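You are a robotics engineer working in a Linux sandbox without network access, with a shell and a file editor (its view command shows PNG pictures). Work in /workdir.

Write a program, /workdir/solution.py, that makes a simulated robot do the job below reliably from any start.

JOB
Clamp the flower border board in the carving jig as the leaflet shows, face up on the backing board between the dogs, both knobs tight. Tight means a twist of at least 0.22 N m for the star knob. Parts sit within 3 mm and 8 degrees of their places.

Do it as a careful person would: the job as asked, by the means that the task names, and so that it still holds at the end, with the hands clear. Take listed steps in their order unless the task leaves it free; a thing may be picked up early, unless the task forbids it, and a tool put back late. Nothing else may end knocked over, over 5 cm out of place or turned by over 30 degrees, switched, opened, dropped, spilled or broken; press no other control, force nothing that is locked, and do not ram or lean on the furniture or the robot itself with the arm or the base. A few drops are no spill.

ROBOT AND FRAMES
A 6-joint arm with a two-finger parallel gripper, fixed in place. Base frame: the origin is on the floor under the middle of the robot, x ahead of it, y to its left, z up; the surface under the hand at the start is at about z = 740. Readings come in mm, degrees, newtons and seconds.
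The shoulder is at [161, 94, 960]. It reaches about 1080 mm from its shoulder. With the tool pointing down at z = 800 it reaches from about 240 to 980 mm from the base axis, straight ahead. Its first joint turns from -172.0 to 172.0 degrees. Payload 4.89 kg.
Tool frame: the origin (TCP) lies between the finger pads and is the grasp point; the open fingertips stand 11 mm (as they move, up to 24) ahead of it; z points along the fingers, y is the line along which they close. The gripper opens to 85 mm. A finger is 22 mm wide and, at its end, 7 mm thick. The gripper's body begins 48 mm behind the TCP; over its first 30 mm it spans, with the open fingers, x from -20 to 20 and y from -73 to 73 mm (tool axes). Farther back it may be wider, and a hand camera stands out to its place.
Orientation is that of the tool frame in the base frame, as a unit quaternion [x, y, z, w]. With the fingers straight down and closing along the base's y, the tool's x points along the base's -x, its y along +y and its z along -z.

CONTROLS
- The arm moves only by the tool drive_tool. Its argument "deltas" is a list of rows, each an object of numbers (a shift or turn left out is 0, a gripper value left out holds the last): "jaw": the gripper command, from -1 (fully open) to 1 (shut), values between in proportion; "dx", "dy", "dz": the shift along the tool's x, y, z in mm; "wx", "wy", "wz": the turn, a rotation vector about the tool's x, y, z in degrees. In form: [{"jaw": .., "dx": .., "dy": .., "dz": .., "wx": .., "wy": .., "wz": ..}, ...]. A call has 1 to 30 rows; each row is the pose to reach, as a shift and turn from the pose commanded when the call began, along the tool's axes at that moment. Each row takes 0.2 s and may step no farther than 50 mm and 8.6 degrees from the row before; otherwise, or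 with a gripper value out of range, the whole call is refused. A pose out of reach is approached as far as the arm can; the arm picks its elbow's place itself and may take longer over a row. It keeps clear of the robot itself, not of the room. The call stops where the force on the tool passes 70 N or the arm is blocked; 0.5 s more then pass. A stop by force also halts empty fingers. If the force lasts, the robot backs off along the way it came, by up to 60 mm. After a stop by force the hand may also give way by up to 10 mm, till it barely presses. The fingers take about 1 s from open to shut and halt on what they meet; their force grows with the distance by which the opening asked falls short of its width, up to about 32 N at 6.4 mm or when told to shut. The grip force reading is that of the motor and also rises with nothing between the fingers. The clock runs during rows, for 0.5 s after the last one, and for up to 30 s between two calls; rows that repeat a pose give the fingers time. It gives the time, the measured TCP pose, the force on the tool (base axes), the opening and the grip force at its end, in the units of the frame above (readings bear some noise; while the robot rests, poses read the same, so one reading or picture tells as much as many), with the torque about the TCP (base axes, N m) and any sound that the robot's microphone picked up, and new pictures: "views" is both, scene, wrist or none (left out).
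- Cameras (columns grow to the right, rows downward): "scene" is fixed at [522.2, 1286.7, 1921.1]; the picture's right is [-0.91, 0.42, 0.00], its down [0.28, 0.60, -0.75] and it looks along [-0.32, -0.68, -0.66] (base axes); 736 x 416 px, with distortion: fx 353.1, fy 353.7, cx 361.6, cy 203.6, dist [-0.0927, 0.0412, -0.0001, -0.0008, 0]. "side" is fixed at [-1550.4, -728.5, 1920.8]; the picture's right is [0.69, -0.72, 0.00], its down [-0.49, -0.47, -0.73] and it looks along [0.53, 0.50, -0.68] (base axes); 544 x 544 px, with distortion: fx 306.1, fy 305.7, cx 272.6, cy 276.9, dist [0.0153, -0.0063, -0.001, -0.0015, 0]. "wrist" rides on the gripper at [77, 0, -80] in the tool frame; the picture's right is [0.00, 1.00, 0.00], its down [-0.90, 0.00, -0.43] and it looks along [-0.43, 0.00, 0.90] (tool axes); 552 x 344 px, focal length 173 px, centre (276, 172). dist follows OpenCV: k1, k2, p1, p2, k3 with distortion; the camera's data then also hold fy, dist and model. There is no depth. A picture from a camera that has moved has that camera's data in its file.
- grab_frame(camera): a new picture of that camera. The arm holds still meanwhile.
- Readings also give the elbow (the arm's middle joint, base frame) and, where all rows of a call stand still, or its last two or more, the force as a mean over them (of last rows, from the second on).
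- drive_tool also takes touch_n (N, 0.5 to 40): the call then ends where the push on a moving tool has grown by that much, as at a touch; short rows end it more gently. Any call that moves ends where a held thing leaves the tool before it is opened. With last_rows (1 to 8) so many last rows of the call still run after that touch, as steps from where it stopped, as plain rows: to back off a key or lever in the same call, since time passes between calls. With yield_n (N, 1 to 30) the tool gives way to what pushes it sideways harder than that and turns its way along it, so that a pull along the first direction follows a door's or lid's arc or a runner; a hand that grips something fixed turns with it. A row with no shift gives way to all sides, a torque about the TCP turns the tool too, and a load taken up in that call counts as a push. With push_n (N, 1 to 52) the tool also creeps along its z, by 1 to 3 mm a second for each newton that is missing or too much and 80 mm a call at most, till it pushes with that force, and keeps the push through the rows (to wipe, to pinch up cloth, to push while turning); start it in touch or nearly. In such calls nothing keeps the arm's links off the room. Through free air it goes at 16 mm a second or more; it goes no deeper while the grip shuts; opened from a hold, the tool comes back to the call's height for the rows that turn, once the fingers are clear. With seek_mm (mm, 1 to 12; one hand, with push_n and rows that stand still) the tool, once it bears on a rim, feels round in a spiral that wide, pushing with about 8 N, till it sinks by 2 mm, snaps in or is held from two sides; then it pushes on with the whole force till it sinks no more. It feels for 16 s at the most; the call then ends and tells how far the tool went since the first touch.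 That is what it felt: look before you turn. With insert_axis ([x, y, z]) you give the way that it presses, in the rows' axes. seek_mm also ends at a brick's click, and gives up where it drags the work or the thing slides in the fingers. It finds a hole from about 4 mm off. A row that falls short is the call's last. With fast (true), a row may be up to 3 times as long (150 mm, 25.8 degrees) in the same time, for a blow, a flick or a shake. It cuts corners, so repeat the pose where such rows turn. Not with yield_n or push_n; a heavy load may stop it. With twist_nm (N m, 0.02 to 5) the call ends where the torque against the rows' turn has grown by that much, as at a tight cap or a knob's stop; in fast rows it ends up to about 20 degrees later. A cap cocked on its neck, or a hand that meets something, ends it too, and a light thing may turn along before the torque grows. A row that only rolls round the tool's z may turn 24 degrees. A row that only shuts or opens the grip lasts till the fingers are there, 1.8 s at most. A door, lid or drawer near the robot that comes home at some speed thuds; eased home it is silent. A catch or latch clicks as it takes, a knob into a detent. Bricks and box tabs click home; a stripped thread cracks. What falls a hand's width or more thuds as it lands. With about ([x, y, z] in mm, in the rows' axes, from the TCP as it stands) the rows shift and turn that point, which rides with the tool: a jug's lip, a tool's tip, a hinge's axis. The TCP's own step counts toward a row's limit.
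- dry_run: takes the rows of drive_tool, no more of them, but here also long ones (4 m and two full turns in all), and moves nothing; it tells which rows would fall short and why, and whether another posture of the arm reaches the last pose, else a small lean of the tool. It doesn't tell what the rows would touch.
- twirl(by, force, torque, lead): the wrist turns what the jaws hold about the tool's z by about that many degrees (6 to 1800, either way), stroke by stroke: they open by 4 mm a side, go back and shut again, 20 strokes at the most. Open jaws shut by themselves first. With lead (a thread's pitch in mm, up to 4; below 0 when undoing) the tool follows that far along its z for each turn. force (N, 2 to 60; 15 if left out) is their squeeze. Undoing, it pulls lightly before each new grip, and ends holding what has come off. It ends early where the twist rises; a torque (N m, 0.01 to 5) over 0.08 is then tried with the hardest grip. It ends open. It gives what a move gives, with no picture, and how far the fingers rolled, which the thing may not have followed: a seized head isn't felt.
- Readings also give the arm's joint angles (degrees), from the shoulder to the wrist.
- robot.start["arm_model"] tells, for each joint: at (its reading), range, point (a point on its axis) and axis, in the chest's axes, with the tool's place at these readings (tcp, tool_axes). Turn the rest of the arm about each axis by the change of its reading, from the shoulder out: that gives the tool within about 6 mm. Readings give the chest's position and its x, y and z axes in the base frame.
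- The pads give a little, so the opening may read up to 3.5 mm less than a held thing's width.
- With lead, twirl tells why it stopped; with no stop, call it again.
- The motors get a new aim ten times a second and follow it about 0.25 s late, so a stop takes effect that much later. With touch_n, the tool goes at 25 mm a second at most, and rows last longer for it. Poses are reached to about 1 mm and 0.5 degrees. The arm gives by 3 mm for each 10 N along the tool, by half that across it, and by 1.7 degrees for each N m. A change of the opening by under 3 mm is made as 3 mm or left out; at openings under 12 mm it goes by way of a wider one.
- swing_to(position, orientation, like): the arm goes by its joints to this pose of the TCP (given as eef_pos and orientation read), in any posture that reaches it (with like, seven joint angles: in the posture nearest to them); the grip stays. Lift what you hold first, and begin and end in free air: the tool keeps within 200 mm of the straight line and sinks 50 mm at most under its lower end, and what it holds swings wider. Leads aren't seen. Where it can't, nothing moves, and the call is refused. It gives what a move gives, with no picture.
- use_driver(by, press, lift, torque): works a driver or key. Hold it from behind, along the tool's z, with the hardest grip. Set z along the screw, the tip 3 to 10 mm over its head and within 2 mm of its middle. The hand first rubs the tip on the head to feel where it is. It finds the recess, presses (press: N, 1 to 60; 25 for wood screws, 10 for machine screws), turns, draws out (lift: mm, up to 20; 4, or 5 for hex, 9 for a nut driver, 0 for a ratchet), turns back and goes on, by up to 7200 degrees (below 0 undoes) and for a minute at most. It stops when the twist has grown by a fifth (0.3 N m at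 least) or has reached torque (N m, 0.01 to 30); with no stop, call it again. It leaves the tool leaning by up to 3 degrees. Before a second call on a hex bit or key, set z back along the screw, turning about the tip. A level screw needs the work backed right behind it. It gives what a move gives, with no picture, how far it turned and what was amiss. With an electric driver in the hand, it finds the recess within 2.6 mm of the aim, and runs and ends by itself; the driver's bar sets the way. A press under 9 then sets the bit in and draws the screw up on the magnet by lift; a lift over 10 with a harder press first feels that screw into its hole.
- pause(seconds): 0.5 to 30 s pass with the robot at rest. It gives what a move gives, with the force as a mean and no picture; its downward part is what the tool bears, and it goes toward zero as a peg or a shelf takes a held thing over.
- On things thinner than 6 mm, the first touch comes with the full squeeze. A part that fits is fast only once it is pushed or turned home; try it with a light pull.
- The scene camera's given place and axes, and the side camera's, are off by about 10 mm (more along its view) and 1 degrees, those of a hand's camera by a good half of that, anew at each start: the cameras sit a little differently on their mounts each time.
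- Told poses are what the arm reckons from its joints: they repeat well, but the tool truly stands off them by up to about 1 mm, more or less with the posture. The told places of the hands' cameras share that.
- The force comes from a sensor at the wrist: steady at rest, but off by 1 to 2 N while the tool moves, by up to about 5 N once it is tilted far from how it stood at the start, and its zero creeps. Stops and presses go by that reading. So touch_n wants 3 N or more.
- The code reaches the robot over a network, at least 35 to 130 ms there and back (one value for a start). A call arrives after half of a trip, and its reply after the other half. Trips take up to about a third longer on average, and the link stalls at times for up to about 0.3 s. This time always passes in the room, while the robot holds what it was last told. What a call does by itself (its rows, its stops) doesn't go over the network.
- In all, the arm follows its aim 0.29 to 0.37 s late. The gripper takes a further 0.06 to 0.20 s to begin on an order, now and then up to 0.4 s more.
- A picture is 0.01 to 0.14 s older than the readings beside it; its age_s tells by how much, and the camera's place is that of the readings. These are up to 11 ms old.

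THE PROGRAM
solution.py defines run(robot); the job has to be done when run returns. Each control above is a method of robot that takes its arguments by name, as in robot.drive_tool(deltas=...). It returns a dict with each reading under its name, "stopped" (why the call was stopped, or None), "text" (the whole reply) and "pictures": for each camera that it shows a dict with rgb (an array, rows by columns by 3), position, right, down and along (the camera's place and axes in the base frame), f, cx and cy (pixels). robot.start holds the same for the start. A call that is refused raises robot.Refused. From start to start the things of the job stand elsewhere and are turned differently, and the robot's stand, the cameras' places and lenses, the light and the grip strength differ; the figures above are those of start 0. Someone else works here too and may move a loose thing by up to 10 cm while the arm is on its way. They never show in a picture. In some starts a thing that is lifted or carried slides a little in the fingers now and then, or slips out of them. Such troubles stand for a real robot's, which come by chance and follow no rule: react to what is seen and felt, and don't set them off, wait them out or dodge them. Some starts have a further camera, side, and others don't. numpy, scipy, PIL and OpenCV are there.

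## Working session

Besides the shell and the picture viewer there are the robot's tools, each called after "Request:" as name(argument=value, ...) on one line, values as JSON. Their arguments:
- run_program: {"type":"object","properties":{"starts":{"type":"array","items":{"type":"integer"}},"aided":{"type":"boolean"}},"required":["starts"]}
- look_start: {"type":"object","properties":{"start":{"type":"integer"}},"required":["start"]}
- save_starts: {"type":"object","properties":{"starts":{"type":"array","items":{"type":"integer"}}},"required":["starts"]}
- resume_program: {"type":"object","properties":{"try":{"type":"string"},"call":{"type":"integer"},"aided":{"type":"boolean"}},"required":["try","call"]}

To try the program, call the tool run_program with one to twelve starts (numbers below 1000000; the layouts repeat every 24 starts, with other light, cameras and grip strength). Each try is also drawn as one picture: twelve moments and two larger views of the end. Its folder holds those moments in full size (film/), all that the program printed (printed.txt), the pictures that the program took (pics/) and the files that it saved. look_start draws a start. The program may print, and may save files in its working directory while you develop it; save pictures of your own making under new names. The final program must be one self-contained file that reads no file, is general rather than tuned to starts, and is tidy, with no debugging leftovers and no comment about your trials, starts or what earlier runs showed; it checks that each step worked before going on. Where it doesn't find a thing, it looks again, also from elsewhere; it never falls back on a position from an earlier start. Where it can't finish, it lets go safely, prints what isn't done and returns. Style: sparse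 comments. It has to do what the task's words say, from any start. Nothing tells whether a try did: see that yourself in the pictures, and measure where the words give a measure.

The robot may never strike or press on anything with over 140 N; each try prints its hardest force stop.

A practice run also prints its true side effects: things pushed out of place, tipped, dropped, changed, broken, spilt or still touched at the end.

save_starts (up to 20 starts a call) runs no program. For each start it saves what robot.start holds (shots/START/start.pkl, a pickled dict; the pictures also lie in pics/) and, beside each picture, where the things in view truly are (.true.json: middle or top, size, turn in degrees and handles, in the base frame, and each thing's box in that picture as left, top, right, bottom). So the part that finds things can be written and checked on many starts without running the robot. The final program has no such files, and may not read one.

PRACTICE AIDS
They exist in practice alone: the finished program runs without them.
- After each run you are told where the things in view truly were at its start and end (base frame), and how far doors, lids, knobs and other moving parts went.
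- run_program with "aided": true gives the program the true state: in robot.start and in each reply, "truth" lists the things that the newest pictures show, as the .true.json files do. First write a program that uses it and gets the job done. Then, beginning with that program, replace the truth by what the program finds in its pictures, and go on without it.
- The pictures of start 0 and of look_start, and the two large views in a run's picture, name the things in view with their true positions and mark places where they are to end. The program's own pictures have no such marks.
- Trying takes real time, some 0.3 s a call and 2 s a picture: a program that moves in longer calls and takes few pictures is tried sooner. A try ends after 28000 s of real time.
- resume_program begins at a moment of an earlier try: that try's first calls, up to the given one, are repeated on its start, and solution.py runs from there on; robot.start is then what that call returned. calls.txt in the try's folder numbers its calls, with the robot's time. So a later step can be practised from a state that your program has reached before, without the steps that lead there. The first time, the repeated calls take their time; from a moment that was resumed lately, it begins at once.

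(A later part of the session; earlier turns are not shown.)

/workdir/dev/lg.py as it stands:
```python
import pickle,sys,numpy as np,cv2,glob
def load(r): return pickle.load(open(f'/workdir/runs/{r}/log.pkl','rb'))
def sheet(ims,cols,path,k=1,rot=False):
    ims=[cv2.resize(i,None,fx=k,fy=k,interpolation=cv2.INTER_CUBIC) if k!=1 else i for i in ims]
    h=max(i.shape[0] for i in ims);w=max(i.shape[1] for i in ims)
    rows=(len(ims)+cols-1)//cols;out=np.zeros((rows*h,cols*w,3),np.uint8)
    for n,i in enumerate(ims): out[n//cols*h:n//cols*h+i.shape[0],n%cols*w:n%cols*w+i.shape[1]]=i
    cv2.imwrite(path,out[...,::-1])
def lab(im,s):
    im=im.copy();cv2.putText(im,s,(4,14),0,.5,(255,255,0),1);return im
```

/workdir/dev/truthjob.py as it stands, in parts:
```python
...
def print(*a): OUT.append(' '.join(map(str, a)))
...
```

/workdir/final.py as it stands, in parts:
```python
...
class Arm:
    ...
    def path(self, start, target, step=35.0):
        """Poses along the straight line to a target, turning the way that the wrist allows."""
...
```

```bash
cd /workdir; cat src/f_job.py
```

```text
# ---------------------------------------------------------------- the job

STEPS = ([Part(DOG, flat_pose(x, y, 5)) for y in (41, -41) for x in (-65, 65)]
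         + [Part(BACKING, flat_pose(0, 0, 8)), Part(FLOWER, flat_pose(0, 0, 26))]
         + [Part(kind, flat_pose(x, 0, z)) for kind, z in ((BAR, 44), (KNOB, 70)) for x in (STUD_X, -STUD_X)])
ATTEMPTS = 10
ROOMY, CRAMPED = 2.4, 0.6
DOG_HOLES = [flat_pose(RACK_X, RACK_Y + y, 5) for y in (81, 27, -27, -81)] + [flat_pose(x, y, 5) for x, y, _ in HOLES]

# Views as x, y, z, yaw and tilt of the tool.
JIG_VIEWS = [(0, 0, 280, -90, -10), (0, -60, 280, -90, -20), (-90, 40, 280, -90, -10), (90, 40, 280, -90, -10)]
HOLE_VIEWS = [(0, -40, 150, -90, 0), (0, 0, 125, 0, 0), (0, 0, 125, 70, 0), (0, -30, 125, -90, 28),
              (0, 0, 125, 180, 0), (0, 20, 170, -90, -25)]
BENCH_VIEWS = [(40, 20, 230, -90, -15), (-250, 20, 230, -90, -15)]
FURTHER_VIEWS = [(-380, -40, 210, -180, -15), (-80, -70, 210, -180, -15), (-40, -70, 210, 0, -15),
                 (200, -70, 170, 0, -15)]


def rests_on(upper, lower):
    """Whether one step's part bears on another's."""
    beside = abs(upper.pose.p[0] - lower.pose.p[0]) > upper.kind.half[0] + lower.kind.half[0]
    return DOG not in (upper.kind, lower.kind) and upper.pose.p[2] > lower.pose.p[2] and not beside


class Job:
    def __init__(self, robot):
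        self.arm = Arm(robot)
        self.bench = None
        self.leaflet = []
        self.placed, self.loose = {}, []
        self.tight = set()
        self.load, self.grasp = None, None

    @property
    def parts(self):
        return [*self.placed.values(), *self.loose]

    def blocks(self, without=None):
        return FIXTURE + self.leaflet + [part.block for part in self.parts if part is not without]

    def missing(self, kind):
        return sum(step.kind is kind for step in STEPS) - sum(part.kind is kind for part in self.parts)

    @property
    def holding(self):
        return self.load is not None and abs(self.arm.opening - self.grasp.width) < 7

    # Moving about

    def way(self, target, body, turning_place):
        """Stops on the lowest way to a pose over the target that passes everything, and the poses along it."""
        start, blocks = self.arm.tool, self.blocks()
        for height in np.arange(target.p[2], max(target.p[2], 260) + 1, 6):
            stops = [start.raised(max(height - start.p[2], 0)), target.raised(height - target.p[2])]
            if turning_place is not None:
                stops[1:1] = [Pose(np.r_[turning_place[:2], height], axes) for axes in (start.R, target.R)]
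            poses = [pose for leg in zip(stops, stops[1:]) for pose in self.arm.path(*leg, 20)]
            if all(is_clear(pose(body), blocks, 11) for pose in stops[:1] + poses[::-1]):
                break
        return stops, poses

    def cross(self, target, opening=None):
        """Go to the target, or to a pose right over it. The hand turns on the way, or where the arm has reach for it."""
        arm = self.arm
        openings = np.linspace(arm.opening, arm.opening if opening is None else opening, 4)
        body = np.concatenate([hand_points(each) for each in set(openings.round())])
        if self.load:
            body = np.r_[body, Part(self.load, self.grasp.held).surface]
        for turning_place in (None, target.p, arm.tool.p, (0, 80), None):
            (rise, *stops), poses = self.way(target, body, turning_place)
            if all(arm.solve(pose) is not None for pose in poses):
                break
        return ((rise.p[2] < arm.tool.p[2] + 1 or arm.move(rise, 25))
                and all(arm.move(stop, opening=opening) for stop in stops))

    def go(self, target, opening=None):
        return self.cross(target, opening) and (self.arm.tool.p[2] < target.p[2] + 3 or self.arm.move(target))

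    def has_room(self, tool, blocks, openings, margin=ROOMY):
        if not all(is_clear(tool(hand_points(opening)), blocks, margin) for opening in openings):
            return False
        wrist = self.arm.wrist_points(tool)
        return wrist is not None and is_clear(wrist, blocks, 65)

    def view_from(self, x, y, z, yaw, tilt):
        """Bring the camera to about this view, nearer to the robot if need be. Returns whether it is there."""
        robot = self.arm.frame.inverse()([0, 0, 0]) * [1, 1, 0]
        for nearer in (0, 20, 40, 70, 100):
            pose = Pose([x, y, z] + robot / np.linalg.norm(robot) * nearer, hand_axes(yaw, tilt))
            if self.has_room(pose, self.blocks(), [85], 20):
                return self.go(pose, 85)
        return False

    def look(self):
        view = self.arm.look()
        if self.bench is None:
            self.bench = bench_colour(view)
        return read_colours(view, self.bench)

    def looks(self, places):
        return [self.look() for place in places if self.view_from(*place)]

    def close_looks(self, spot):
        """Pictures of a spot from three sides."""
        views = []
        for yaw in (-90, -10, -170, 60, 120):
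            if len(views) < 3:
                views += self.looks([(*(spot + yawed(yaw) @ [15, 0, 105]), yaw, 0)])
        return views

    # Finding things

    def find_jig(self):
        arm = self.arm
        home = arm.told_tool
        views = [View(picture, home if name == "wrist" else None) for name, picture in arm.reply["pictures"].items()]
        for bearing in (0, 50, -50, None):
            for guess in ranked_guesses(views)[:3]:
                arm.frame = guess
                for place in JIG_VIEWS:
                    holes = match_holes(arm.look()) if self.view_from(*place) else None
                    if holes is not None:
                        arm.frame = guess @ flat_pose(*holes.mean(0), heading(holes[4] - holes[0]))
                        return
            if bearing is not None:
                arm.frame = flat_pose(0, 0, 0)
                arm.move(Pose(yawed(bearing) @ [600, 0, home.p[2]], hand_axes(bearing + 180, -15)))
                views = [arm.look()]
        raise Trouble("the carving jig was not found")

    def measure_jig(self):
        """Fix the jig's frame and the camera's seat by looking at the dog holes from all sides."""
        arm, seen = self.arm, []
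        for count, place in enumerate(HOLE_VIEWS * 2, 1):
            if self.view_from(*place):
                view = arm.look()
                rims = hole_rims(view)
                if len(rims) >= 4:
                    seen.append((view, rims))
                    frame, mount, error = calibrate(seen, arm.frame, arm.mount)
                    if error < 0.6 and np.linalg.norm(frame.p - arm.frame.p) < 30:
                        arm.frame, arm.mount = frame, mount
                    else:
                        seen.pop()
            if count >= len(HOLE_VIEWS) and len(seen) >= 5:
                return arm.find_seat([view for view, _ in seen])
        raise Trouble("the dog holes could not be measured")

    def is_new(self, part):
        return is_clear(part.pose.p, self.leaflet + [other.block for other in self.parts], 2)

    def note(self, part, views):
        if part.kind is FLOWER:
            ways = [part.turned(*spin) for spin in np.r_[np.zeros((1, 3)), 180 * np.eye(3)]]
            part = max((way for way in ways if way.pose.R[2, 2] > -0.3),
                       key=lambda way: sum(rosette_side(way, view) for view in views))
        self.loose.append(part)

    def note_upright(self, views):
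        for kind in filter(self.missing, KINDS):
            blocks, guesses = self.blocks()[1:], [step for step in STEPS if step.kind is kind]
            guesses += ([Part(DOG, pose) for pose in DOG_HOLES] if kind is DOG
                        else search(kind, views, self.parts, np.eye(3), count=6))
            fits = [fit(guess, views, blocks, ON_BENCH) for guess in guesses if self.is_new(guess)]
            for part, merit in sorted(fits, key=lambda each: -each[1]):
                if merit > 0.72 and self.missing(kind) and self.is_new(part):
                    if kind is not KNOB or fit(part.turned(180, 0, 0), views, blocks, ON_BENCH)[1] < merit + 0.02:
                        self.note(part, views)

    def note_fallen(self, kind, views):
        tried = []
        for merit, rough in sightings(kind, views, self.parts, self.blocks()[1:]):
            spot, size = rough.pose.p, kind.half[0]
            if merit < 0.25 or len(tried) == 4 or not self.missing(kind):
                return
            if self.is_new(rough) and all(np.linalg.norm(spot - other) > 30 + size / 2 for other in tried):
                tried.append(spot)
                close = self.close_looks(spot)
                for merit, part in sightings(kind, close, self.parts, self.blocks()[1:]):
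                    if merit > 0.55 and np.linalg.norm(part.pose.p - spot) < 40 + size and self.is_new(part):
                        self.note(part, close)
                        break

    def in_place(self, part, views, leeway):
        """The part as the pictures show it where it is meant to sit, or None. Looks closer if in doubt."""
        for closer in (False, True):
            views = self.close_looks(part.pose.p) if closer else views
            seen, merit = fit(part, views, self.blocks(part)[1:], ON_BENCH)
            near = np.linalg.norm(seen.pose.p - part.pose.p) < leeway + (part.kind.half[0] < 50)
            square = part.kind.round or np.linalg.norm(rotation_between(part.pose.R, seen.pose.R)) < 5
            right_way = part.kind is not FLOWER or sum(rosette_side(seen, view) for view in views) > 0.1
            if merit > 0.65 and near and square and right_way:
                return seen
        return None

    def check_placed(self, views):
        """Strike off the parts that are no longer in their places, and what was put on top of them."""
        for step in reversed(STEPS):
            above = [other for other in self.placed if rests_on(other, step)]
            hidden = any(np.allclose(other.pose.p[:2], step.pose.p[:2]) for other in above)
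            if step in self.placed and not hidden and not self.in_place(self.placed[step], views, 2.6):
                if self.tight.intersection(above):
                    raise Trouble(f"the {step.kind.name} has moved under a tightened knob")
                for other in above + [step]:
                    del self.placed[other]
                self.tight.discard(step)

    def survey(self, after_mishap=False):
        """Check the parts that were put in, and find the others."""
        views = self.looks(BENCH_VIEWS)
        self.leaflet = leaflet_blocks(views) or self.leaflet
        self.loose = []
        self.check_placed(views)
        if not after_mishap:
            self.note_upright(views)
        if any(map(self.missing, KINDS)):
            views += self.looks(FURTHER_VIEWS)
            self.note_upright(views)
            for kind in filter(self.missing, KINDS):
                self.note_fallen(kind, views)

    # Planning

    def reachable(self, grasp, goals, blocks, margin=ROOMY):
        """The first of the goals at which the hand has room to let go."""
        for goal in goals:
            tool = grasp.tool(goal)
            if (tool.R[2, 2] < -0.45 and abs(tool.R[2, 1]) < 0.55
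                    and self.has_room(tool, blocks, [grasp.width + 10], margin)
                    and self.has_room(tool.raised(70), blocks, [])):
                return goal
        return None

    def plan(self, part, goals, without, margin):
        """A grasp on the part and the goal that it can be taken to, or None."""
        blocks = self.blocks(without)
        others = [other.block for other in self.loose if other is not without]
        if not is_clear(part.surface + 8 * UP, blocks[len(FIXTURE):], -4):
            return None
        goals = [goal for goal in goals if all(is_clear(Part(part.kind, goal.raised(lift)).surface, others, -0.5)
                                               for lift in (0, 20))]
        goals.sort(key=lambda goal: np.linalg.norm(rotation_between(part.pose.R, goal.R)))
        uprights = np.reshape([goal.R[2] for goal in goals], (-1, 3))
        for grasp in grasps(part, margin < ROOMY) if goals else []:
            if (uprights @ grasp.held.R[2] < -0.45).any():
                tool = grasp.tool(part.pose)
                goal = (is_clear(tool(hand_points(grasp.opening)), [part.block], 0.5)
                        and self.has_room(tool, blocks, [grasp.opening, grasp.width], margin)
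                        and self.has_room(tool.raised(70), blocks, []) and self.reachable(grasp, goals, blocks, margin))
                if goal:
                    return grasp, goal
        return None

    def bench_places(self, part, rest):
        """Poses on the freest patches of the bench where a part can be put down to be gripped anew."""
        blocks, poses = self.blocks(part)[1:], []
        for yaw in range(0, 360, 45):
            shape = Part(part.kind, Pose(np.zeros(3), yawed(yaw) @ rest))
            spots = grid(np.arange(-340, 141, 40), np.arange(-40, 161, 40), BENCH - shape.bottom).reshape(-1, 1, 3)
            room = np.min([each.distance(spots + shape.surface[::5]).min(1) for each in blocks], 0)
            if room.max() > 20:
                poses.append(shape.pose.shifted(spots[room.argmax(), 0]))
        return poses

    def candidates(self, step):
        parts = [part for part in self.loose if part.kind is step.kind]
        return sorted(parts, key=lambda part: np.linalg.norm(part.pose.p - step.pose.p))

    def fittings(self, step, margin):
        """(part, goals, final) for taking a part to its place, or to the bench for a better grip."""
        turns = [0] if step.kind is FLOWER else range(0, 360, step.kind.period)
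        goals = [step.pose.nudged([0, 0, 0, 0, 0, yaw]) for yaw in turns]
        if step.kind in (BACKING, BAR):
            goals += [goal.nudged([0, 0, 0, 180, 0, 0]) for goal in goals]
        for part in self.candidates(step):
            yield part, goals, True
        for part, rest in itertools.product(self.candidates(step), rests(step.kind)):
            places = self.bench_places(part, rest)
            yield part, [pose for pose in places if self.plan(Part(part.kind, pose), goals, part, margin)], False

    def hindrances(self, step):
        """Loose parts that lie on the step's place, or at or next to a part for it."""
        wanted = [part.block for part in [step] + self.candidates(step)]
        parts = [part for part in self.loose if not is_clear(part.surface, wanted, 15)]
        return sorted(parts, key=lambda part: (is_clear(part.surface, wanted[:1], 15), -part.pose.p[2]))

    def clearings(self, step, margin):
        for part in self.hindrances(step):
            for rest in rests(part.kind):
                yield part, self.bench_places(part, rest), False

    def choose(self, step, margins):
        """A loose part, a grasp, where to take it and whether that is its place."""
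        for errands, margin in itertools.product((self.fittings, self.clearings), margins):
            for part, goals, final in errands(step, margin):
                plan = self.plan(part, goals, part, margin)
                if plan:
                    return part, *plan, final
        return None

    # Handling

    def reach_for(self, part, grasp):
        """Bring the open fingers round a part, looking on the way whether it still lies there."""
        for height in (85, 30):
            target = grasp.tool(part.pose).raised(height)
            if not (self.go(target, grasp.opening) if height > 30 else self.arm.move(target)):
                return False
            view, blocks = self.look(), self.blocks(part)
            seen, merit = fit(part, [view], blocks[1:], ON_BENCH)
            if merit > 0.6:
                part.pose = seen.pose
            gone = merit < 0.45 and outline(part, view, blocks[1:])[2] > 0.35
            if gone or not self.has_room(grasp.tool(part.pose), blocks, [grasp.opening], CRAMPED - 1):
                return False
        if np.linalg.norm(grasp.tool(part.pose).p[:2] - self.arm.tool.p[:2]) > 3:
            self.arm.move(grasp.tool(part.pose).raised(30))
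        return self.arm.move(grasp.tool(part.pose), 5, touch_n=8)

    def pick(self, part, grasp):
        arm = self.arm
        if self.reach_for(part, grasp):
            arm.set_jaws(0)
            place = arm.tool.inverse()(part.pose.p)
            place[1] = grasp.held.p[1]
            self.load, self.grasp = part.kind, Grasp(Pose(place, grasp.held.R), grasp.width, grasp.opening)
            if self.holding and arm.move(arm.tool.raised(25), 8) and self.holding:
                self.loose.remove(part)
                return True
        return False

    def check_grip(self):
        """Look how the load sits in the fingers, and allow for it if it has slid. Returns whether it has."""
        view, held = self.look(), self.grasp.held
        freedom = np.array([2 * (self.load.half[0] < 50), 0.5, 3, 0, 3, 1])
        seen, merit = fit(Part(self.load, view.tool @ held), [view], [], freedom, view.tool.R, (8, 6, 4, 3, 2, 2))
        now = view.tool.inverse() @ seen.pose
        now.p[1] = held.p[1]
        now.R = turn([0, rotation_between(now.R.T, held.R.T)[1], 0]) @ held.R
        slid = np.linalg.norm(Part(self.load, now).points - Part(self.load, held).points, axis=1).max()
        if merit > 0.7 and slid > 2.3:
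            self.grasp.held = now
        return self.grasp.held is now

    def descend(self, goal, heights):
        """Lower the load through heights over a pose till it touches. The arm's scatter is averaged out on the way."""
        for count, height in enumerate(heights, 1):
            load = self.arm.look().tool @ self.grasp.held
            by = (goal.raised(height).p - load.p) / [count, count, 1]
            yaw = (load.R @ rotation_between(load.R, goal.R))[2]
            if not (self.holding and self.arm.shift(by, yaw * (abs(yaw) > 0.33), touch_n=6)):
                return

    def lower(self, goal, fitted, slack=5.5):
        """Carry the load to a pose and lower it till it bears. Returns whether it bears at the right height."""
        arm = self.arm
        if not self.cross(self.grasp.tool(goal).raised(40)):
            return False
        if self.check_grip() and not self.cross(self.grasp.tool(goal).raised(40)):
            return False
        level = self.grasp.tool(goal).p[2]
        stages = np.linspace(arm.tool.p[2] - level, 36, 5 if self.load in BOARDS else 2)[1:]
        self.descend(goal, [*stages, -6] if fitted else [-20])
        # A load that has slid in the fingers bears early. Feeling round then would lever a dog out of its hole.
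        early = 3 if fitted and self.load in (BAR, KNOB) else 8
        if self.holding and fitted and self.load not in BOARDS and arm.tool.p[2] > level + early - 0.5:
            arm.feel_in()
        return self.holding and (-slack if fitted else -np.inf) < arm.tool.p[2] - level < early

    def let_go(self):
        """Open the fingers and draw them up."""
        arm = self.arm
        if self.load:
            arm.set_jaws(max(arm.opening, self.grasp.width) + 10)
        self.load = None
        if arm.tool.R[2, 2] > -0.95:
            arm.move(arm.tool.nudged([0, 0, -12, 0, 0, 0]))
        arm.move(arm.tool.raised(75), 25)

    def drag(self, part):
        """Draw a part that the fingers cannot get round into the open, with their tips on its top."""
        arm, blocks, points = self.arm, self.blocks(part), part.surface
        top = part.pose.p + UP * (points[:, 2].max() - part.pose.p[2] + fingertip(0))

        def room(by):
            along = [clearance(points + by * share, blocks[1:]) for share in (0.3, 0.6, 1)]
            return min(along[-1], 20) + 3 * min(*along, 0) + clearance(part.pose.p + by, blocks[1:]) / 4

        shifts = sorted(np.r_[disc(25, 0), disc(45, 0)], key=room, reverse=True)
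        for shift, yaw in itertools.product(shifts[:6], (-90, 0, 180, 90)):
            tool = Pose(top, hand_axes(yaw))
            if all(self.has_room(tool.shifted(shift * share), blocks, [0]) for share in (0, 0.5, 1)):
                if self.go(tool.raised(15), 0) and not arm.move(tool.raised(-12), 5, touch_n=8):
                    arm.move(arm.tool.shifted(shift), 5, touch_n=20)
                return self.let_go()

    def put_aside(self):
        """Lay a load that is still in the hand on the bench."""
        if self.holding:
            part = Part(self.load, self.arm.tool @ self.grasp.held)
            for rest in rests(self.load):
                goal = self.reachable(self.grasp, self.bench_places(part, rest), self.blocks())
                if goal and self.lower(goal, False):
                    break
            else:
                if self.holding:
                    self.arm.move(self.arm.tool.raised(-200), 5, touch_n=6)
        self.let_go()

    def put_in(self, step, margins):
        choice = self.choose(step, margins)
        if not choice:
            for part in self.hindrances(step)[:1]:
                self.drag(part)
            return False
        part, grasp, goal, final = choice
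        if not self.pick(part, grasp):
            self.let_go()
        elif not any(self.holding and self.lower(goal, final, slack) for slack in (2, 5.5, 5.5)):
            self.put_aside()
        else:
            if final and step.kind is DOG:
                # Dogs at the outer side of their holes leave the boards the most room.
                self.arm.shift(np.array([0, 1.5 * np.sign(goal.p[1]), 0.4]))
            self.let_go()
            seen = final and self.in_place(Part(step.kind, goal), [self.look()], 2.0)
            if seen:
                self.placed[step] = seen if step.kind is KNOB else Part(step.kind, goal)
        return step in self.placed

    def find_on_stud(self, knob):
        """See how far a knob has been turned and run down. Returns whether it is seen."""
        x, y, _ = knob.pose.p
        for closer in (False, True):
            views = self.close_looks(knob.pose.p) if closer else [self.look()]
            fits = [fit(Part(KNOB, flat_pose(x, y, SEATED + 3, yaw)), views, self.blocks(knob)[1:], ON_STUD)
                    for yaw in (0, 20, 40)]
            seen, merit = max(fits, key=lambda each: each[1])
            if merit > 0.7:
                knob.pose = seen.pose
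                return True
        return False

    def tighten(self, step):
        arm, knob, twist = self.arm, self.placed[step], 0.0
        flats, yaw = heading(knob.pose.R[:, 0]) + 30, heading(arm.tool.R[:, 1]) - 90
        tool = Pose(knob.pose.p + UP * (fingertip(34.4) - 4), hand_axes(yaw + wrap(flats - yaw, 60)))
        if self.go(tool.raised(35), 50) and arm.move(tool, 5, touch_n=8) and any(arm.twirl() for _ in range(4)):
            twist = arm.wring()
        arm.set_jaws(50)
        self.let_go()
        if self.find_on_stud(knob) and knob.pose.p[2] < SEATED + 3.5 and twist > TIGHT:
            self.tight.add(step)
        return step in self.tight

    def open_steps(self):
        return [step for step in STEPS if step not in (self.tight if step.kind is KNOB else self.placed)]

    def work(self):
        """Do the steps in order, looking everything over after each sort of part and after each mishap."""
        self.find_jig()
        self.measure_jig()
        self.survey()
        attempts = Counter()
        while steps := self.open_steps():
            for step in (step for step in steps if step.kind is steps[0].kind):
                attempts[step] += 1
                if attempts[step] > ATTEMPTS:
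                    raise Trouble(f"a {step.kind.name} could not be fitted")
                margins = (ROOMY,) if attempts[step] % 2 else (ROOMY, CRAMPED)
                done = (step in self.placed or self.put_in(step, margins)) and (step.kind is not KNOB or self.tighten(step))
                if not done:
                    break
            self.survey(after_mishap=not done)


def run(robot):
    job = Job(robot)
    try:
        job.work()
        print("The flower border board is clamped and both knobs are tight.")
    except (Trouble, robot.Refused) as trouble:
        undone = ", ".join(step.kind.name for step in job.open_steps())
        print(f"Stopped: {trouble}. Not done: {undone or 'seating the board'}.")
        job.put_aside()
```

```bash
cd /workdir; cat dev/lib.py dev/wrap.py dev/ev.py; ls runs/046_start209 | head -20; ls runs/046_start209/pics | wc -l
```

```text
import sys,glob,time,pickle
sys.path.insert(0,'/workdir/dev')
from lg import *
import os
for f in sorted(glob.glob('/workdir/src/[a-f]_*.py')): exec(compile(open(f).read(),f,'exec'))
np.set_printoptions(suppress=True,linewidth=200,precision=2)
KN={"bench dog":DOG,"pale backing board":BACKING,"flower border board":FLOWER,"clamp bar":BAR,"star knob":KNOB}
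RUNS=['011_start8']+['012_start%d'%i for i in (1,5,6,11,19,2,3,4,7,9,10)]
def raw(l): return View(l['pic'],Pose(*l['tool']),l['opening'])
def recal(r,L,verbose=False):
    f=f'/workdir/runs/{r}/cal.pkl'
    if os.path.exists(f) and not verbose:
        p,R,m=pickle.load(open(f,'rb'));return Pose(p,R),m
    frame=Pose(*L[0]['frame']);mount=np.zeros(6)
    frame=frame@match_holes(raw(L[0]).place(frame,mount));S=[]
    for l in L:
        if l['tag']=='cal':
            v=raw(l).place(frame,mount);S.append((v,hole_rims(v)));frame,mount,rms=calibrate(S,frame,mount)
    if verbose: print(r,[len(x) for _,x in S],frame.p,round(heading(frame.R[:,0]),2),mount,round(rms,2))
    pickle.dump((frame.p,frame.R,mount),open(f,'wb'));return frame,mount
def truth(l,frame):
    out=[]
    for t in l['truth']:
        if t['name'] in KN:
            p=Part(KN[t['name']],frame.inverse()@flat_pose(*t['centre'],t['yaw']));p.tilt=t['tilt'];p.raw=t;out.append(p)
    return out
USUAL=[None]
def view(l,fr,m): return read_colours(raw(l).place(fr,m),USUAL[0])
def setup(r):
    L=load(r);fr,m=recal(r,L);USUAL[0]=bench_colour(raw([l for l in L if l['tag']=='survey'][0]).place(fr,m));return L,fr,m
def draw(v,parts,k=4,pad=25,blocks=(),txt='',size=None):
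    px=v.project(parts[0].points);c=(px.min(0)+px.max(0))/2;h=size or max(px.max(0)-px.min(0))/2+pad
    k=200/h;M=np.array([[k,0,200-k*c[0]],[0,k,200-k*c[1]]])
    im=cv2.warpAffine((255*(v.rgb/255.)**.75).astype(np.uint8),M,(400,400),flags=cv2.INTER_CUBIC)
    for p,col in zip(parts,[(0,255,255),(255,255,0),(255,0,255)]):
        P,N,_=outline(p,v,blocks)
        for q in v.project(p.pose(P)): cv2.circle(im,tuple(((q*k+M[:,2])*16).astype(int).tolist()),12,col,-1,cv2.LINE_AA,4)
    return lab(im,txt)
def jv(l):
    v=raw(l).place(Pose(*l['frame']),l['mount']);return read_colours(v,l['bench'] if l['bench'] is not None else bench_colour(v))
def known(l):
    N={k.name:k for k in (DOG,BACKING,FLOWER,BAR,KNOB)}
    return [Part(N[n],Pose(p,R)) for n,p,R,_ in l['known']],[pl for *_,pl in l['known']]
class _R: pass
def job_at(r,i):
    L=load(r);l=L[i];s=int(r.split('start')[1])%24;rb=_R();rb.start=pickle.load(open(f'/workdir/shots/{s}/start.pkl','rb'));j=Job(rb)
    j.arm.frame=Pose(*l['frame']);j.arm.mount=l['mount'];j.bench=l['bench']
    j.leaflet=leaflet_blocks([jv(x) for x in L if x['tag']=='survey'][:2]) if 0 else leaflet_blocks([jv(x) for x in [x for x in L if x['tag']=='survey'][:2]])
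    for p,pl in zip(*known(l)):
        if pl: j.placed[min((s for s in STEPS if s.kind is p.kind),key=lambda s:np.linalg.norm(s.pose.p-p.pose.p))]=p
        else: j.loose.append(p)
    return j,L


import pickle, time, traceback
OUT = []; LOG = []
def say(*a): OUT.append(' '.join(map(str, a)))
class Guard(BaseException): pass
class Rec:
    def __init__(s, robot):
        s.robot = robot; s.start = robot.start; s.Refused = robot.Refused; s.truth = None; s.n = 0
    def __getattr__(s, k):
        f = getattr(s.robot, k)
        def g(**kw):
            s.n += 1
            if s.n > 1100: raise Guard('too many calls')
            r = f(**kw)
            if k == 'grab_frame': s.truth = r.get('truth'); s.pic = r['pictures'][kw['camera']]
            ex = [l[:110] for l in r['text'].split('\n') if not l.startswith(('t:','eef','orien','ft_','gripper_w','grasp_f','joint','elbow','chest','mean f','taken','stops so far')) and 'changed by as much' not in l and 'it sank and bears' not in l]
            if ex: say('      >', s.n, k, r.get('t'), ex)
            return r
        return g
def short(x):
    if isinstance(x, Part): return f"{x.kind.name}{x.pose.p.round(1).tolist()}y{heading(x.pose.R[:,0]):.0f}t{np.degrees(np.arccos(np.clip(x.pose.R[2,2],-1,1))):.0f}"
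    if isinstance(x, Pose): return f"P{x.p.round(1).tolist()}"
    if isinstance(x, Grasp): return f"G{x.held.p.round(1).tolist()}w{x.width}/{x.opening}"
    if isinstance(x, Kind): return x.name
    if isinstance(x, float): return '%.2f' % x
    if isinstance(x, (tuple, list)): return '(' + ' '.join(map(short, x)) + ')' if len(x) < 12 and not (x and isinstance(x[0], View)) else '..'
    if isinstance(x, np.ndarray): return str(x.round(1).tolist())
    return str(x)
JOB = []; TAG = ['']
def trace(cls, name, extra=lambda s: ''):
    f = getattr(cls, name)
    def g(s, *a, **k):
        old = TAG[0]; TAG[0] = name; t = time.process_time(); pre = short(a)
        try: r = f(s, *a, **k)
        finally: TAG[0] = old
        arm = JOB[0].arm
        say(f"{arm.robot.n} t{arm.reply['t']:.0f} L{len(LOG)} {name}", pre, '=', short(r), extra(s), 'cpu%.0f' % (time.process_time() - t) if time.process_time() - t > 3 else '')
        return r
    setattr(cls, name, g)
for n in ('find_jig', 'choose', 'reach_for', 'put_aside', 'in_place', 'note_fallen', 'find_on_stud', 'drag'): trace(Job, n)
trace(Job, 'measure_jig', lambda s: short((s.arm.frame, heading(s.arm.frame.R[:, 0]), s.arm.mount)))
trace(Job, 'survey', lambda s: short(s.loose))
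trace(Job, 'pick', lambda s: f'w{s.arm.opening} tilt{np.degrees(np.arcsin(s.arm.tool.R[2,0])):.0f}')
trace(Job, 'check_grip', lambda s: short(s.grasp))
trace(Job, 'lower', lambda s: f'w{s.arm.opening} at{short(s.arm.tool @ s.grasp.held)} tilt{np.degrees(np.arcsin(s.arm.tool.R[2,0])):.0f}')
trace(Job, 'tighten'); trace(Job, 'put_in')
trace(Arm, 'twirl', lambda s: f"{s.reply.get('fingers rolled')} z{s.tool.p[2]:.1f} j{s.angles[5]:.0f} F{s.reply['ft_force']}")
trace(Arm, 'twist', lambda s: f'w{s.opening} g{s.reply["grasp_force"]}'); trace(Arm, 'wring')
_look = Arm.look
def look(arm):
    v = _look(arm); j = JOB[0]
    LOG.append(dict(tag=TAG[0], pic=arm.robot.pic, tool=(arm.told_tool.p, arm.told_tool.R), opening=arm.opening, truth=arm.robot.truth, frame=(arm.frame.p, arm.frame.R), mount=arm.mount, t=arm.reply['t'], n=arm.robot.n, bench=j.bench,
                    known=[(p.kind.name, p.pose.p, p.pose.R, p in j.placed.values()) for p in j.parts], load=j.load and (j.load.name, j.grasp.held.p, j.grasp.held.R)))
    return v
Arm.look = look
_line = Job.descend
def line_up(s, goal, heights):
    old = TAG[0]; TAG[0] = 'line_up'; n = len(LOG); _line(s, goal, heights); TAG[0] = old
    if s.load in (BACKING, FLOWER):
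        P = [s.arm.frame.inverse() @ Pose(np.array(l['pic']['position']), Rotation.from_matrix(np.array([l['pic'][k] for k in ('right', 'down', 'along')]).T).as_matrix()) @ s.arm.seat.inverse() @ s.grasp.held for l in LOG[n:]]
        say('    line', *['%.2f/%.2f' % (p.p[1] - goal.p[1], wrap(heading(p.R[:, 0]), 180)) for p in P])
Job.descend = line_up
_fit = fit
def fit(part, views, *a, **k):
    r = _fit(part, views, *a, **k)
    if TAG[0] in ('reach_for', 'check_grip', 'in_place', 'find_on_stud'):
        say('    fit', TAG[0], 'q%.2f' % r[1], (r[0].pose.p - part.pose.p).round(1).tolist(), rotation_between(part.pose.R, r[0].pose.R).round(1).tolist())
    return r
_init = Job.__init__
def init(s, robot): _init(s, robot); JOB[:] = [s]
Job.__init__ = init
_run = run
def run(robot):
    del OUT[:], LOG[:]
    try: _run(Rec(robot))
    except BaseException: say(traceback.format_exc()); print('CRASH', traceback.format_exc()[-300:])
    finally: pickle.dump(LOG, open('log.pkl', 'wb')); open('out.txt', 'w').write('\n'.join(OUT) + '\n')
import sys,re
for r in sys.argv[1:]:
    print('==',r);L=open(f'/workdir/runs/{r}/out.txt').read().split('\n');on=False;fits=[]
    for l in L:
        l=l.replace('bench dog','dog').replace('backing board','back').replace('flower board','flow').replace('clamp bar','bar').replace('star knob','knob').replace('.0,',',').replace('.0]',']').replace(', ',',')
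        if l.strip().startswith('fit '): fits.append(l.split()[2]);continue
        if 'FORCED' in l or '= False' in l or 'left the' in l or 'Traceback' in l: on=True
        if on and not (' in_place' in l and 'None' not in l) and not re.search(r' (put_in|check_grip|reach_for|put_aside|note_fallen|twirl|twist) ',l) and 'first touch' not in l and '> ' not in l[:9] or ('force' in l and on):
            if ' survey ' in l: l=l.split(' survey')[0]+' survey '+' '.join(x for x in re.findall(r'[a-z]+\[[^\]]*\]y-?\d+t\d+',l) if not x.endswith('t0'))
            if ' choose ' in l: l=l.split(' choose')[0]+' choose'+l.split('=')[1]
            if ' pick ' in l or ' lower ' in l or 'in_place' in l: l=re.sub(r'\(.*\) = ','',l)
            print(l[:150].rstrip(),*fits)
        if not re.search(r' (check_grip|reach_for) ',l) and '> ' not in l[:9]: fits=[]
        if ' put_in ' in l and '= True' in l: on=False
calls.txt
film
film.png
log.pkl
out.txt
pics
printed.txt
solution.py
562
```

```bash
cd /workdir; python dev/ev.py 046_start209 2>&1 | cut -c1-170 | head -90
```

```text
== 046_start209
65 t129 L27 lower True w23.9 atP[-65.1,40.6,3.5] tilt1 q0.40
85 t156 L33 lower True w23.9 atP[65,41.4,4.9] tilt0 q0.53
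104 t178 L39 lower True w23.9 atP[-65.3,-41.1,4.5] tilt-11 q0.72
121 t207 L44 lower False w23.6 atP[-340.5,159.1,9] tilt1 q0.21
126 t212 L46 lower False w23.6 atP[-340.2,160.2,8.8] tilt1 q0.16
131 t216 L48 lower False w23.6 atP[-339.5,159.9,8.7] tilt1 q0.27
136 t221 L50 lower False w23.6 atP[-339.3,159.6,8.6] tilt1 q0.14
166 t281 L62 survey
166 t281 L62 choose (dog[-339.1,160.4,-1]y0t0 G[0,0,25.6]w24/40 P[65,-41,5] True)
174 t295 L64 pick True w23.6 tilt-0 q1.00 q0.97
181 t305 L67 lower True w23.6 atP[65,-41.2,4.7] tilt-0 q0.72
    line -0.65/0.47 -0.11/-0.00 0.12/-0.01 0.09/-0.03 0.05/0.00 q0.90
233 t386 L88 lower True w56.1 atP[0.2,-0.1,7.9] tilt0
    line 0.32/0.26 -0.01/0.26 0.01/0.24 0.03/0.26 -0.06/0.23 q0.96
278 t454 L106 lower True w56.1 atP[0.1,-0,26.2] tilt0
309 t499 L118 lower True w27.9 atP[118.2,-0.2,43.8] tilt0 q0.98
326 t521 L124 lower True w27.9 atP[-118.1,-0.2,45.3] tilt-0 q0.85
349 t569 L132 lower True w34.4 atP[117.5,0.3,70.3] tilt-12 q0.83
442 t829 L133 wring () = 0.40
445 t832 L134 find_on_stud (knob[117.9,0.6,70]y-1t0) = True q0.94 q0.95 q0.95
445 t832 L134 tighten (knob[118,0,70]y0t0) = True
445 t832 L134 choose (knob[-205.6,17.4,-15]y42t0 G[0,0,18.8]w34.4/50.4 P[-118,0,70] True)
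452 t844 L136 pick True w34.4 tilt0 q0.89 q0.93
459 t851 L139 lower True w34.4 atP[-118.5,-0.3,70.7] tilt0 q0.98
534 t1088 L140 wring () = 0.39
537 t1090 L141 find_on_stud (knob[-118.1,-0.5,70]y60t0) = True q0.87 q0.87 q0.87
537 t1090 L141 tighten (knob[-118,0,70]y0t0) = True
548 t1111 L146 in_place None q0.63 q0.55
571 t1160 L156 survey
571 t1160 L156 choose None
598 t1215 L168 survey
598 t1215 L168 choose None
632 t1285 L183 survey
632 t1285 L183 choose None
659 t1342 L195 survey dog[66,-44.5,15.6]y0t167
659 t1342 L195 choose (dog[66,-44.5,15.6]y0t167 G[2.3,-0,11.9]w24/40 P[-340,160,-1] False)  cpu58
666 t1381 L197 pick True w23.6 tilt-0 q0.57 q0.62
671 t1392 L199 lower False w23.6 atP[-340,159.7,11.8] tilt13 q0.62
676 t1396 L201 lower False w23.6 atP[-340.8,160,11.5] tilt14 q0.62
681 t1401 L203 lower False w23.6 atP[-340,159,11.3] tilt13 q0.60
686 t1405 L205 lower False w23.6 atP[-339.9,160.5,11.2] tilt14 q0.66
709 t1450 L214 survey dog[-339.2,131.2,-14]y-90t90
709 t1450 L214 choose (dog[-339.2,131.2,-14]y-90t90 G[3.3,0,25.2]w24/40 P[-340,160,-1] False)  cpu20
716 t1483 L216 pick True w23.6 tilt40 q0.91 q0.89
721 t1491 L218 lower True w23.6 atP[-340.6,159.4,-0.6] tilt-50 q0.31
751 t1550 L230 survey
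751 t1550 L230 choose (dog[-340.3,159.9,-1]y0t0 G[-5,0,25.6]w24/40 P[65,-41,5] True)
759 t1565 L232 pick True w23.9 tilt0 q0.99 q0.95
767 t1579 L235 lower True w23.9 atP[65,-41.2,4.9] tilt-0 q0.81
821 t1710 L255 lower False w23.9 atP[-339.9,159,11.9] tilt4 q0.11
826 t1715 L257 lower False w23.9 atP[-340.1,158.9,11.5] tilt4 q0.12
831 t1720 L259 lower False w23.9 atP[-339.8,159.6,11.3] tilt4 q0.12
836 t1724 L261 lower False w23.9 atP[-340.7,159.9,11.2] tilt4 q0.12
859 t1769 L270 survey
859 t1769 L270 choose (dog[-340.9,165,-1]y0t0 G[-5,0,25.6]w24/40 P[65,-41,5] True)
867 t1785 L272 pick True w23.9 tilt-0 q0.99 q0.95
875 t1799 L275 lower True w23.9 atP[64.7,-41,5.1] tilt-0 q0.67
```

```bash
cd /workdir; grep -v '^      >' runs/046_start209/out.txt | cut -c1-200 | sed -n 1,75p
```

```text
2 t13 L1 find_jig () = None  cpu11
17 t40 L7 measure_jig () = None (P[730.6, -192.9, 765.9] 44.90 [5.6, 5.2, -4.0, -0.1, 0.3, -0.3]) 
51 t110 L22 note_fallen (bench dog ..) = None  cpu10
51 t110 L22 survey () = None (flower board[-158.6, 126.1, -16.0]y4t0 backing board[124.6, 177.3, -18.0]y12t0 clamp bar[-330.6, 34.8, -18.0]y92t0 star knob[-182.5, -58.5, -15.0]y19t0 star knob[-205.3, 
51 t110 L22 choose (bench dog[-65.0, 41.0, 5.0]y0t0 (2.40)) = (bench dog[217.5, 71.0, 3.7]y-0t1 G[-0.1, 0.0, 25.6]w24/40 P[-65.0, 41.0, 5.0] True)  
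    fit reach_for q0.93 [-0.0, 0.2, 0.0] [-0.0, -0.0, -0.0]
    fit reach_for q0.90 [0.1, -0.3, 0.0] [-0.0, -0.0, -0.0]
56 t119 L24 reach_for (bench dog[217.5, 71.0, 3.7]y-0t1 G[-0.1, 0.0, 25.6]w24/40) = True  
58 t122 L24 pick (bench dog[217.5, 71.0, 3.7]y-0t1 G[-0.1, 0.0, 25.6]w24/40) = True w23.9 tilt-0 
    fit check_grip q0.40 [0.1, -0.1, 0.9] [1.3, -0.0, 0.0]
61 t125 L25 check_grip () = False G[0.5, 0.0, 25.9]w24/40 
65 t129 L27 lower (P[-65.0, 41.0, 5.0] True 2) = True w23.9 atP[-65.1, 40.6, 3.5] tilt1 
    fit in_place q0.86 [0.1, 1.0, 0.0] [0.0, 0.0, 0.0]
69 t133 L28 in_place (bench dog[-65.0, 41.0, 5.0]y0t0 .. 2.00) = bench dog[-64.9, 42.0, 5.0]y0t0  
69 t133 L28 put_in (bench dog[-65.0, 41.0, 5.0]y0t0 (2.40)) = True  
69 t133 L28 choose (bench dog[65.0, 41.0, 5.0]y0t0 (2.40)) = (bench dog[217.6, -36.7, 5.0]y0t0 G[0.0, 0.0, 25.6]w24/40 P[65.0, 41.0, 5.0] True)  
    fit reach_for q0.94 [0.6, 0.2, 0.0] [0.0, 0.0, 0.0]
    fit reach_for q0.96 [0.2, 0.3, 0.0] [0.0, 0.0, 0.0]
75 t141 L30 reach_for (bench dog[217.6, -36.7, 5.0]y0t0 G[0.0, 0.0, 25.6]w24/40) = True  
77 t144 L30 pick (bench dog[217.6, -36.7, 5.0]y0t0 G[0.0, 0.0, 25.6]w24/40) = True w23.9 tilt-0 
    fit check_grip q0.53 [0.3, -1.0, -0.1] [0.4, -0.0, 0.0]
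80 t147 L31 check_grip () = False G[0.2, 0.0, 25.9]w24/40 
85 t156 L33 lower (P[65.0, 41.0, 5.0] True 2) = True w23.9 atP[65.0, 41.4, 4.9] tilt0 
    fit in_place q0.86 [0.1, 1.0, 0.0] [0.0, 0.0, 0.0]
89 t160 L34 in_place (bench dog[65.0, 41.0, 5.0]y0t0 .. 2.00) = bench dog[65.1, 42.0, 5.0]y0t0  
89 t160 L34 put_in (bench dog[65.0, 41.0, 5.0]y0t0 (2.40)) = True  
89 t160 L34 choose (bench dog[-65.0, -41.0, 5.0]y0t0 (2.40)) = (bench dog[218.3, -90.8, 4.7]y0t1 G[2.8, 0.0, 27.4]w24/40 P[-65.0, -41.0, 5.0] True)  
    fit reach_for q0.86 [0.1, 0.4, 0.0] [-0.0, 0.0, -0.0]
    fit reach_for q0.91 [-0.2, -0.7, 0.0] [-0.0, 0.0, -0.0]
95 t167 L36 reach_for (bench dog[218.3, -90.8, 4.7]y0t1 G[2.8, 0.0, 27.4]w24/40) = True  
97 t171 L36 pick (bench dog[218.3, -90.8, 4.7]y0t1 G[2.8, 0.0, 27.4]w24/40) = True w23.9 tilt-12 
    fit check_grip q0.72 [0.3, -0.4, 0.0] [1.3, -0.0, 0.0]
100 t174 L37 check_grip () = False G[3.9, 0.0, 28.0]w24/40 
104 t178 L39 lower (P[-65.0, -41.0, 5.0] True 2) = True w23.9 atP[-65.3, -41.1, 4.5] tilt-11 
    fit in_place q0.76 [0.5, -0.2, 0.0] [0.0, 0.0, 0.0]
108 t182 L40 in_place (bench dog[-65.0, -41.0, 5.0]y0t0 .. 2.00) = bench dog[-64.5, -41.2, 5.0]y0t0  
108 t182 L40 put_in (bench dog[-65.0, -41.0, 5.0]y0t0 (2.40)) = True  
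108 t182 L40 choose (bench dog[65.0, -41.0, 5.0]y0t0 (2.40)) = (bench dog[218.2, 17.6, 15.7]y0t178 G[0.2, -0.0, 11.6]w24/40 P[-340.0, 160.0, -1.0] False)  cpu4
    fit reach_for q0.55 [0.5, -3.1, 0.0] [-0.1, -0.0, 0.0]
    fit reach_for q0.49 [-0.1, -3.7, 0.0] [0.0, 0.0, -0.0]
114 t194 L42 reach_for (bench dog[218.2, 17.6, 15.7]y0t178 G[0.2, -0.0, 11.6]w24/40) = True  
116 t197 L42 pick (bench dog[218.2, 17.6, 15.7]y0t178 G[0.2, -0.0, 11.6]w24/40) = True w23.9 tilt0 
    fit check_grip q0.21 [0.1, 0.6, -3.6] [-3.0, -0.0, -0.0]
119 t203 L43 check_grip () = False G[0.4, -0.0, 11.5]w24/40 
121 t207 L44 lower (P[-340.0, 160.0, -1.0] False 2) = False w23.6 atP[-340.5, 159.1, 9.0] tilt1 
    fit check_grip q0.16 [0.0, 0.5, -1.6] [-0.9, 0.0, -0.0]
124 t209 L45 check_grip () = False G[0.4, -0.0, 11.5]w24/40 
126 t212 L46 lower (P[-340.0, 160.0, -1.0] False 5.50) = False w23.6 atP[-340.2, 160.2, 8.8] tilt1 
    fit check_grip q0.27 [0.1, 0.7, -4.0] [-3.3, -0.0, 0.0]
129 t214 L47 check_grip () = False G[0.4, -0.0, 11.5]w24/40 
131 t216 L48 lower (P[-340.0, 160.0, -1.0] False 5.50) = False w23.6 atP[-339.5, 159.9, 8.7] tilt1 
    fit check_grip q0.14 [0.1, 0.4, -0.7] [0.0, 0.0, -0.0]
134 t219 L49 check_grip () = False G[0.4, -0.0, 11.5]w24/40 
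136 t221 L50 lower (P[-340.0, 160.0, -1.0] False) = False w23.6 atP[-339.3, 159.6, 8.6] tilt1 
139 t225 L50 put_aside () = None  
139 t225 L50 put_in (bench dog[65.0, -41.0, 5.0]y0t0 (2.40)) = False  cpu5
    fit in_place q0.96 [0.3, 0.2, 0.0] [0.0, 0.0, 0.0]
144 t233 L52 in_place (bench dog[-65.0, -41.0, 5.0]y0t0 .. 2.60) = bench dog[-64.7, -40.8, 5.0]y0t0  
    fit in_place q0.60 [0.8, 0.5, 0.0] [0.0, 0.0, 0.0]
    fit in_place q0.85 [0.2, 0.4, 0.0] [0.0, 0.0, 0.0]
150 t245 L55 in_place (bench dog[65.0, 41.0, 5.0]y0t0 .. 2.60) = bench dog[65.2, 41.4, 5.0]y0t0  
    fit in_place q0.78 [-0.1, 0.4, 0.0] [0.0, 0.0, 0.0]
150 t245 L55 in_place (bench dog[-65.0, 41.0, 5.0]y0t0 .. 2.60) = bench dog[-65.1, 41.4, 5.0]y0t0  
166 t281 L62 note_fallen (bench dog ..) = None  cpu6
166 t281 L62 survey () = None (flower board[-158.5, 126.1, -16.0]y4t0 backing board[124.8, 177.5, -18.0]y12t0 clamp bar[-330.3, 34.9, -18.0]y92t0 clamp bar[-22.4, -146.7, -18.0]y161t0 star knob[-182.1
166 t281 L62 choose (bench dog[65.0, -41.0, 5.0]y0t0 (2.40 0.60)) = (bench dog[-339.1, 160.4, -1.0]y0t0 G[0.0, 0.0, 25.6]w24/40 P[65.0, -41.0, 5.0] True)  
    fit reach_for q1.00 [-0.1, 0.8, 0.0] [0.0, 0.0, 0.0]
    fit reach_for q0.97 [0.1, -0.6, 0.0] [0.0, 0.0, 0.0]
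172 t292 L64 reach_for (bench dog[-339.1, 160.4, -1.0]y0t0 G[0.0, 0.0, 25.6]w24/40) = True  
174 t295 L64 pick (bench dog[-339.1, 160.4, -1.0]y0t0 G[0.0, 0.0, 25.6]w24/40) = True w23.6 tilt-0 
    fit check_grip q0.72 [0.1, -0.5, -0.1] [0.5, 0.0, -0.0]
177 t300 L65 check_grip () = False G[-0.1, 0.0, 26.2]w24/40 
181 t305 L67 lower (P[65.0, -41.0, 5.0] True 2) = True w23.6 atP[65.0, -41.2, 4.7] tilt-0 
    fit in_place q0.85 [0.7, -0.3, 0.0] [0.0, 0.0, 0.0]
185 t309 L68 in_place (bench dog[65.0, -41.0, 5.0]y0t0 .. 2.00) = bench dog[65.7, -41.3, 5.0]y0t0  
```

```bash
cd /workdir; cat dev/lg.py; cat > /tmp/a.py <<'E'
import sys; sys.path.insert(0,'/workdir/dev')
from lib import *
L=load('046_start209')
print([(i,l['tag']) for i,l in enumerate(L[:64])])
ims=[L[i]['pic']['rgb'] for i in (7,8,25,28,40,42)]
cv2.imwrite('/workdir/v/a.png',np.vstack([np.hstack(ims[:3]),np.hstack(ims[3:])])[...,::-1])
E
python /tmp/a.py
```

```text
import pickle,sys,numpy as np,cv2,glob
def load(r): return pickle.load(open(f'/workdir/runs/{r}/log.pkl','rb'))
def sheet(ims,cols,path,k=1,rot=False):
    ims=[cv2.resize(i,None,fx=k,fy=k,interpolation=cv2.INTER_CUBIC) if k!=1 else i for i in ims]
    h=max(i.shape[0] for i in ims);w=max(i.shape[1] for i in ims)
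    rows=(len(ims)+cols-1)//cols;out=np.zeros((rows*h,cols*w,3),np.uint8)
    for n,i in enumerate(ims): out[n//cols*h:n//cols*h+i.shape[0],n%cols*w:n%cols*w+i.shape[1]]=i
    cv2.imwrite(path,out[...,::-1])
def lab(im,s):
    im=im.copy();cv2.putText(im,s,(4,14),0,.5,(255,255,0),1);return im
[(0, 'find_jig'), (1, 'measure_jig'), (2, 'measure_jig'), (3, 'measure_jig'), (4, 'measure_jig'), (5, 'measure_jig'), (6, 'measure_jig'), (7, 'survey'), (8, 'survey'), (9, 'survey'), (10, 'survey'), (11, 'survey'), (12, 'survey'), (13, 'note_fallen'), (14, 'note_fallen'), (15, 'note_fallen'), (16, 'note_fallen'), (17, 'note_fallen'), (18, 'note_fallen'), (19, 'note_fallen'), (20, 'note_fallen'), (21, 'note_fallen'), (22, 'reach_for'), (23, 'reach_for'), (24, 'check_grip'), (25, 'line_up'), (26, 'line_up'), (27, 'put_in'), (28, 'reach_for'), (29, 'reach_for'), (30, 'check_grip'), (31, 'line_up'), (32, 'line_up'), (33, 'put_in'), (34, 'reach_for'), (35, 'reach_for'), (36, 'check_grip'), (37, 'line_up'), (38, 'line_up'), (39, 'put_in'), (40, 'reach_for'), (41, 'reach_for'), (42, 'check_grip'), (43, 'line_up'), (44, 'check_grip'), (45, 'line_up'), (46, 'check_grip'), (47, 'line_up'), (48, 'check_grip'), (49, 'line_up'), (50, 'survey'), (51, 'survey'), (52, 'in_place'), (53, 'in_place'), (54, 'in_place'), (55, 'survey'), (56, 'survey'), (57, 'survey'), (58, 'survey'), (59, 'note_fallen'), (60, 'note_fallen'), (61, 'note_fallen'), (62, 'reach_for'), (63, 'reach_for')]
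```

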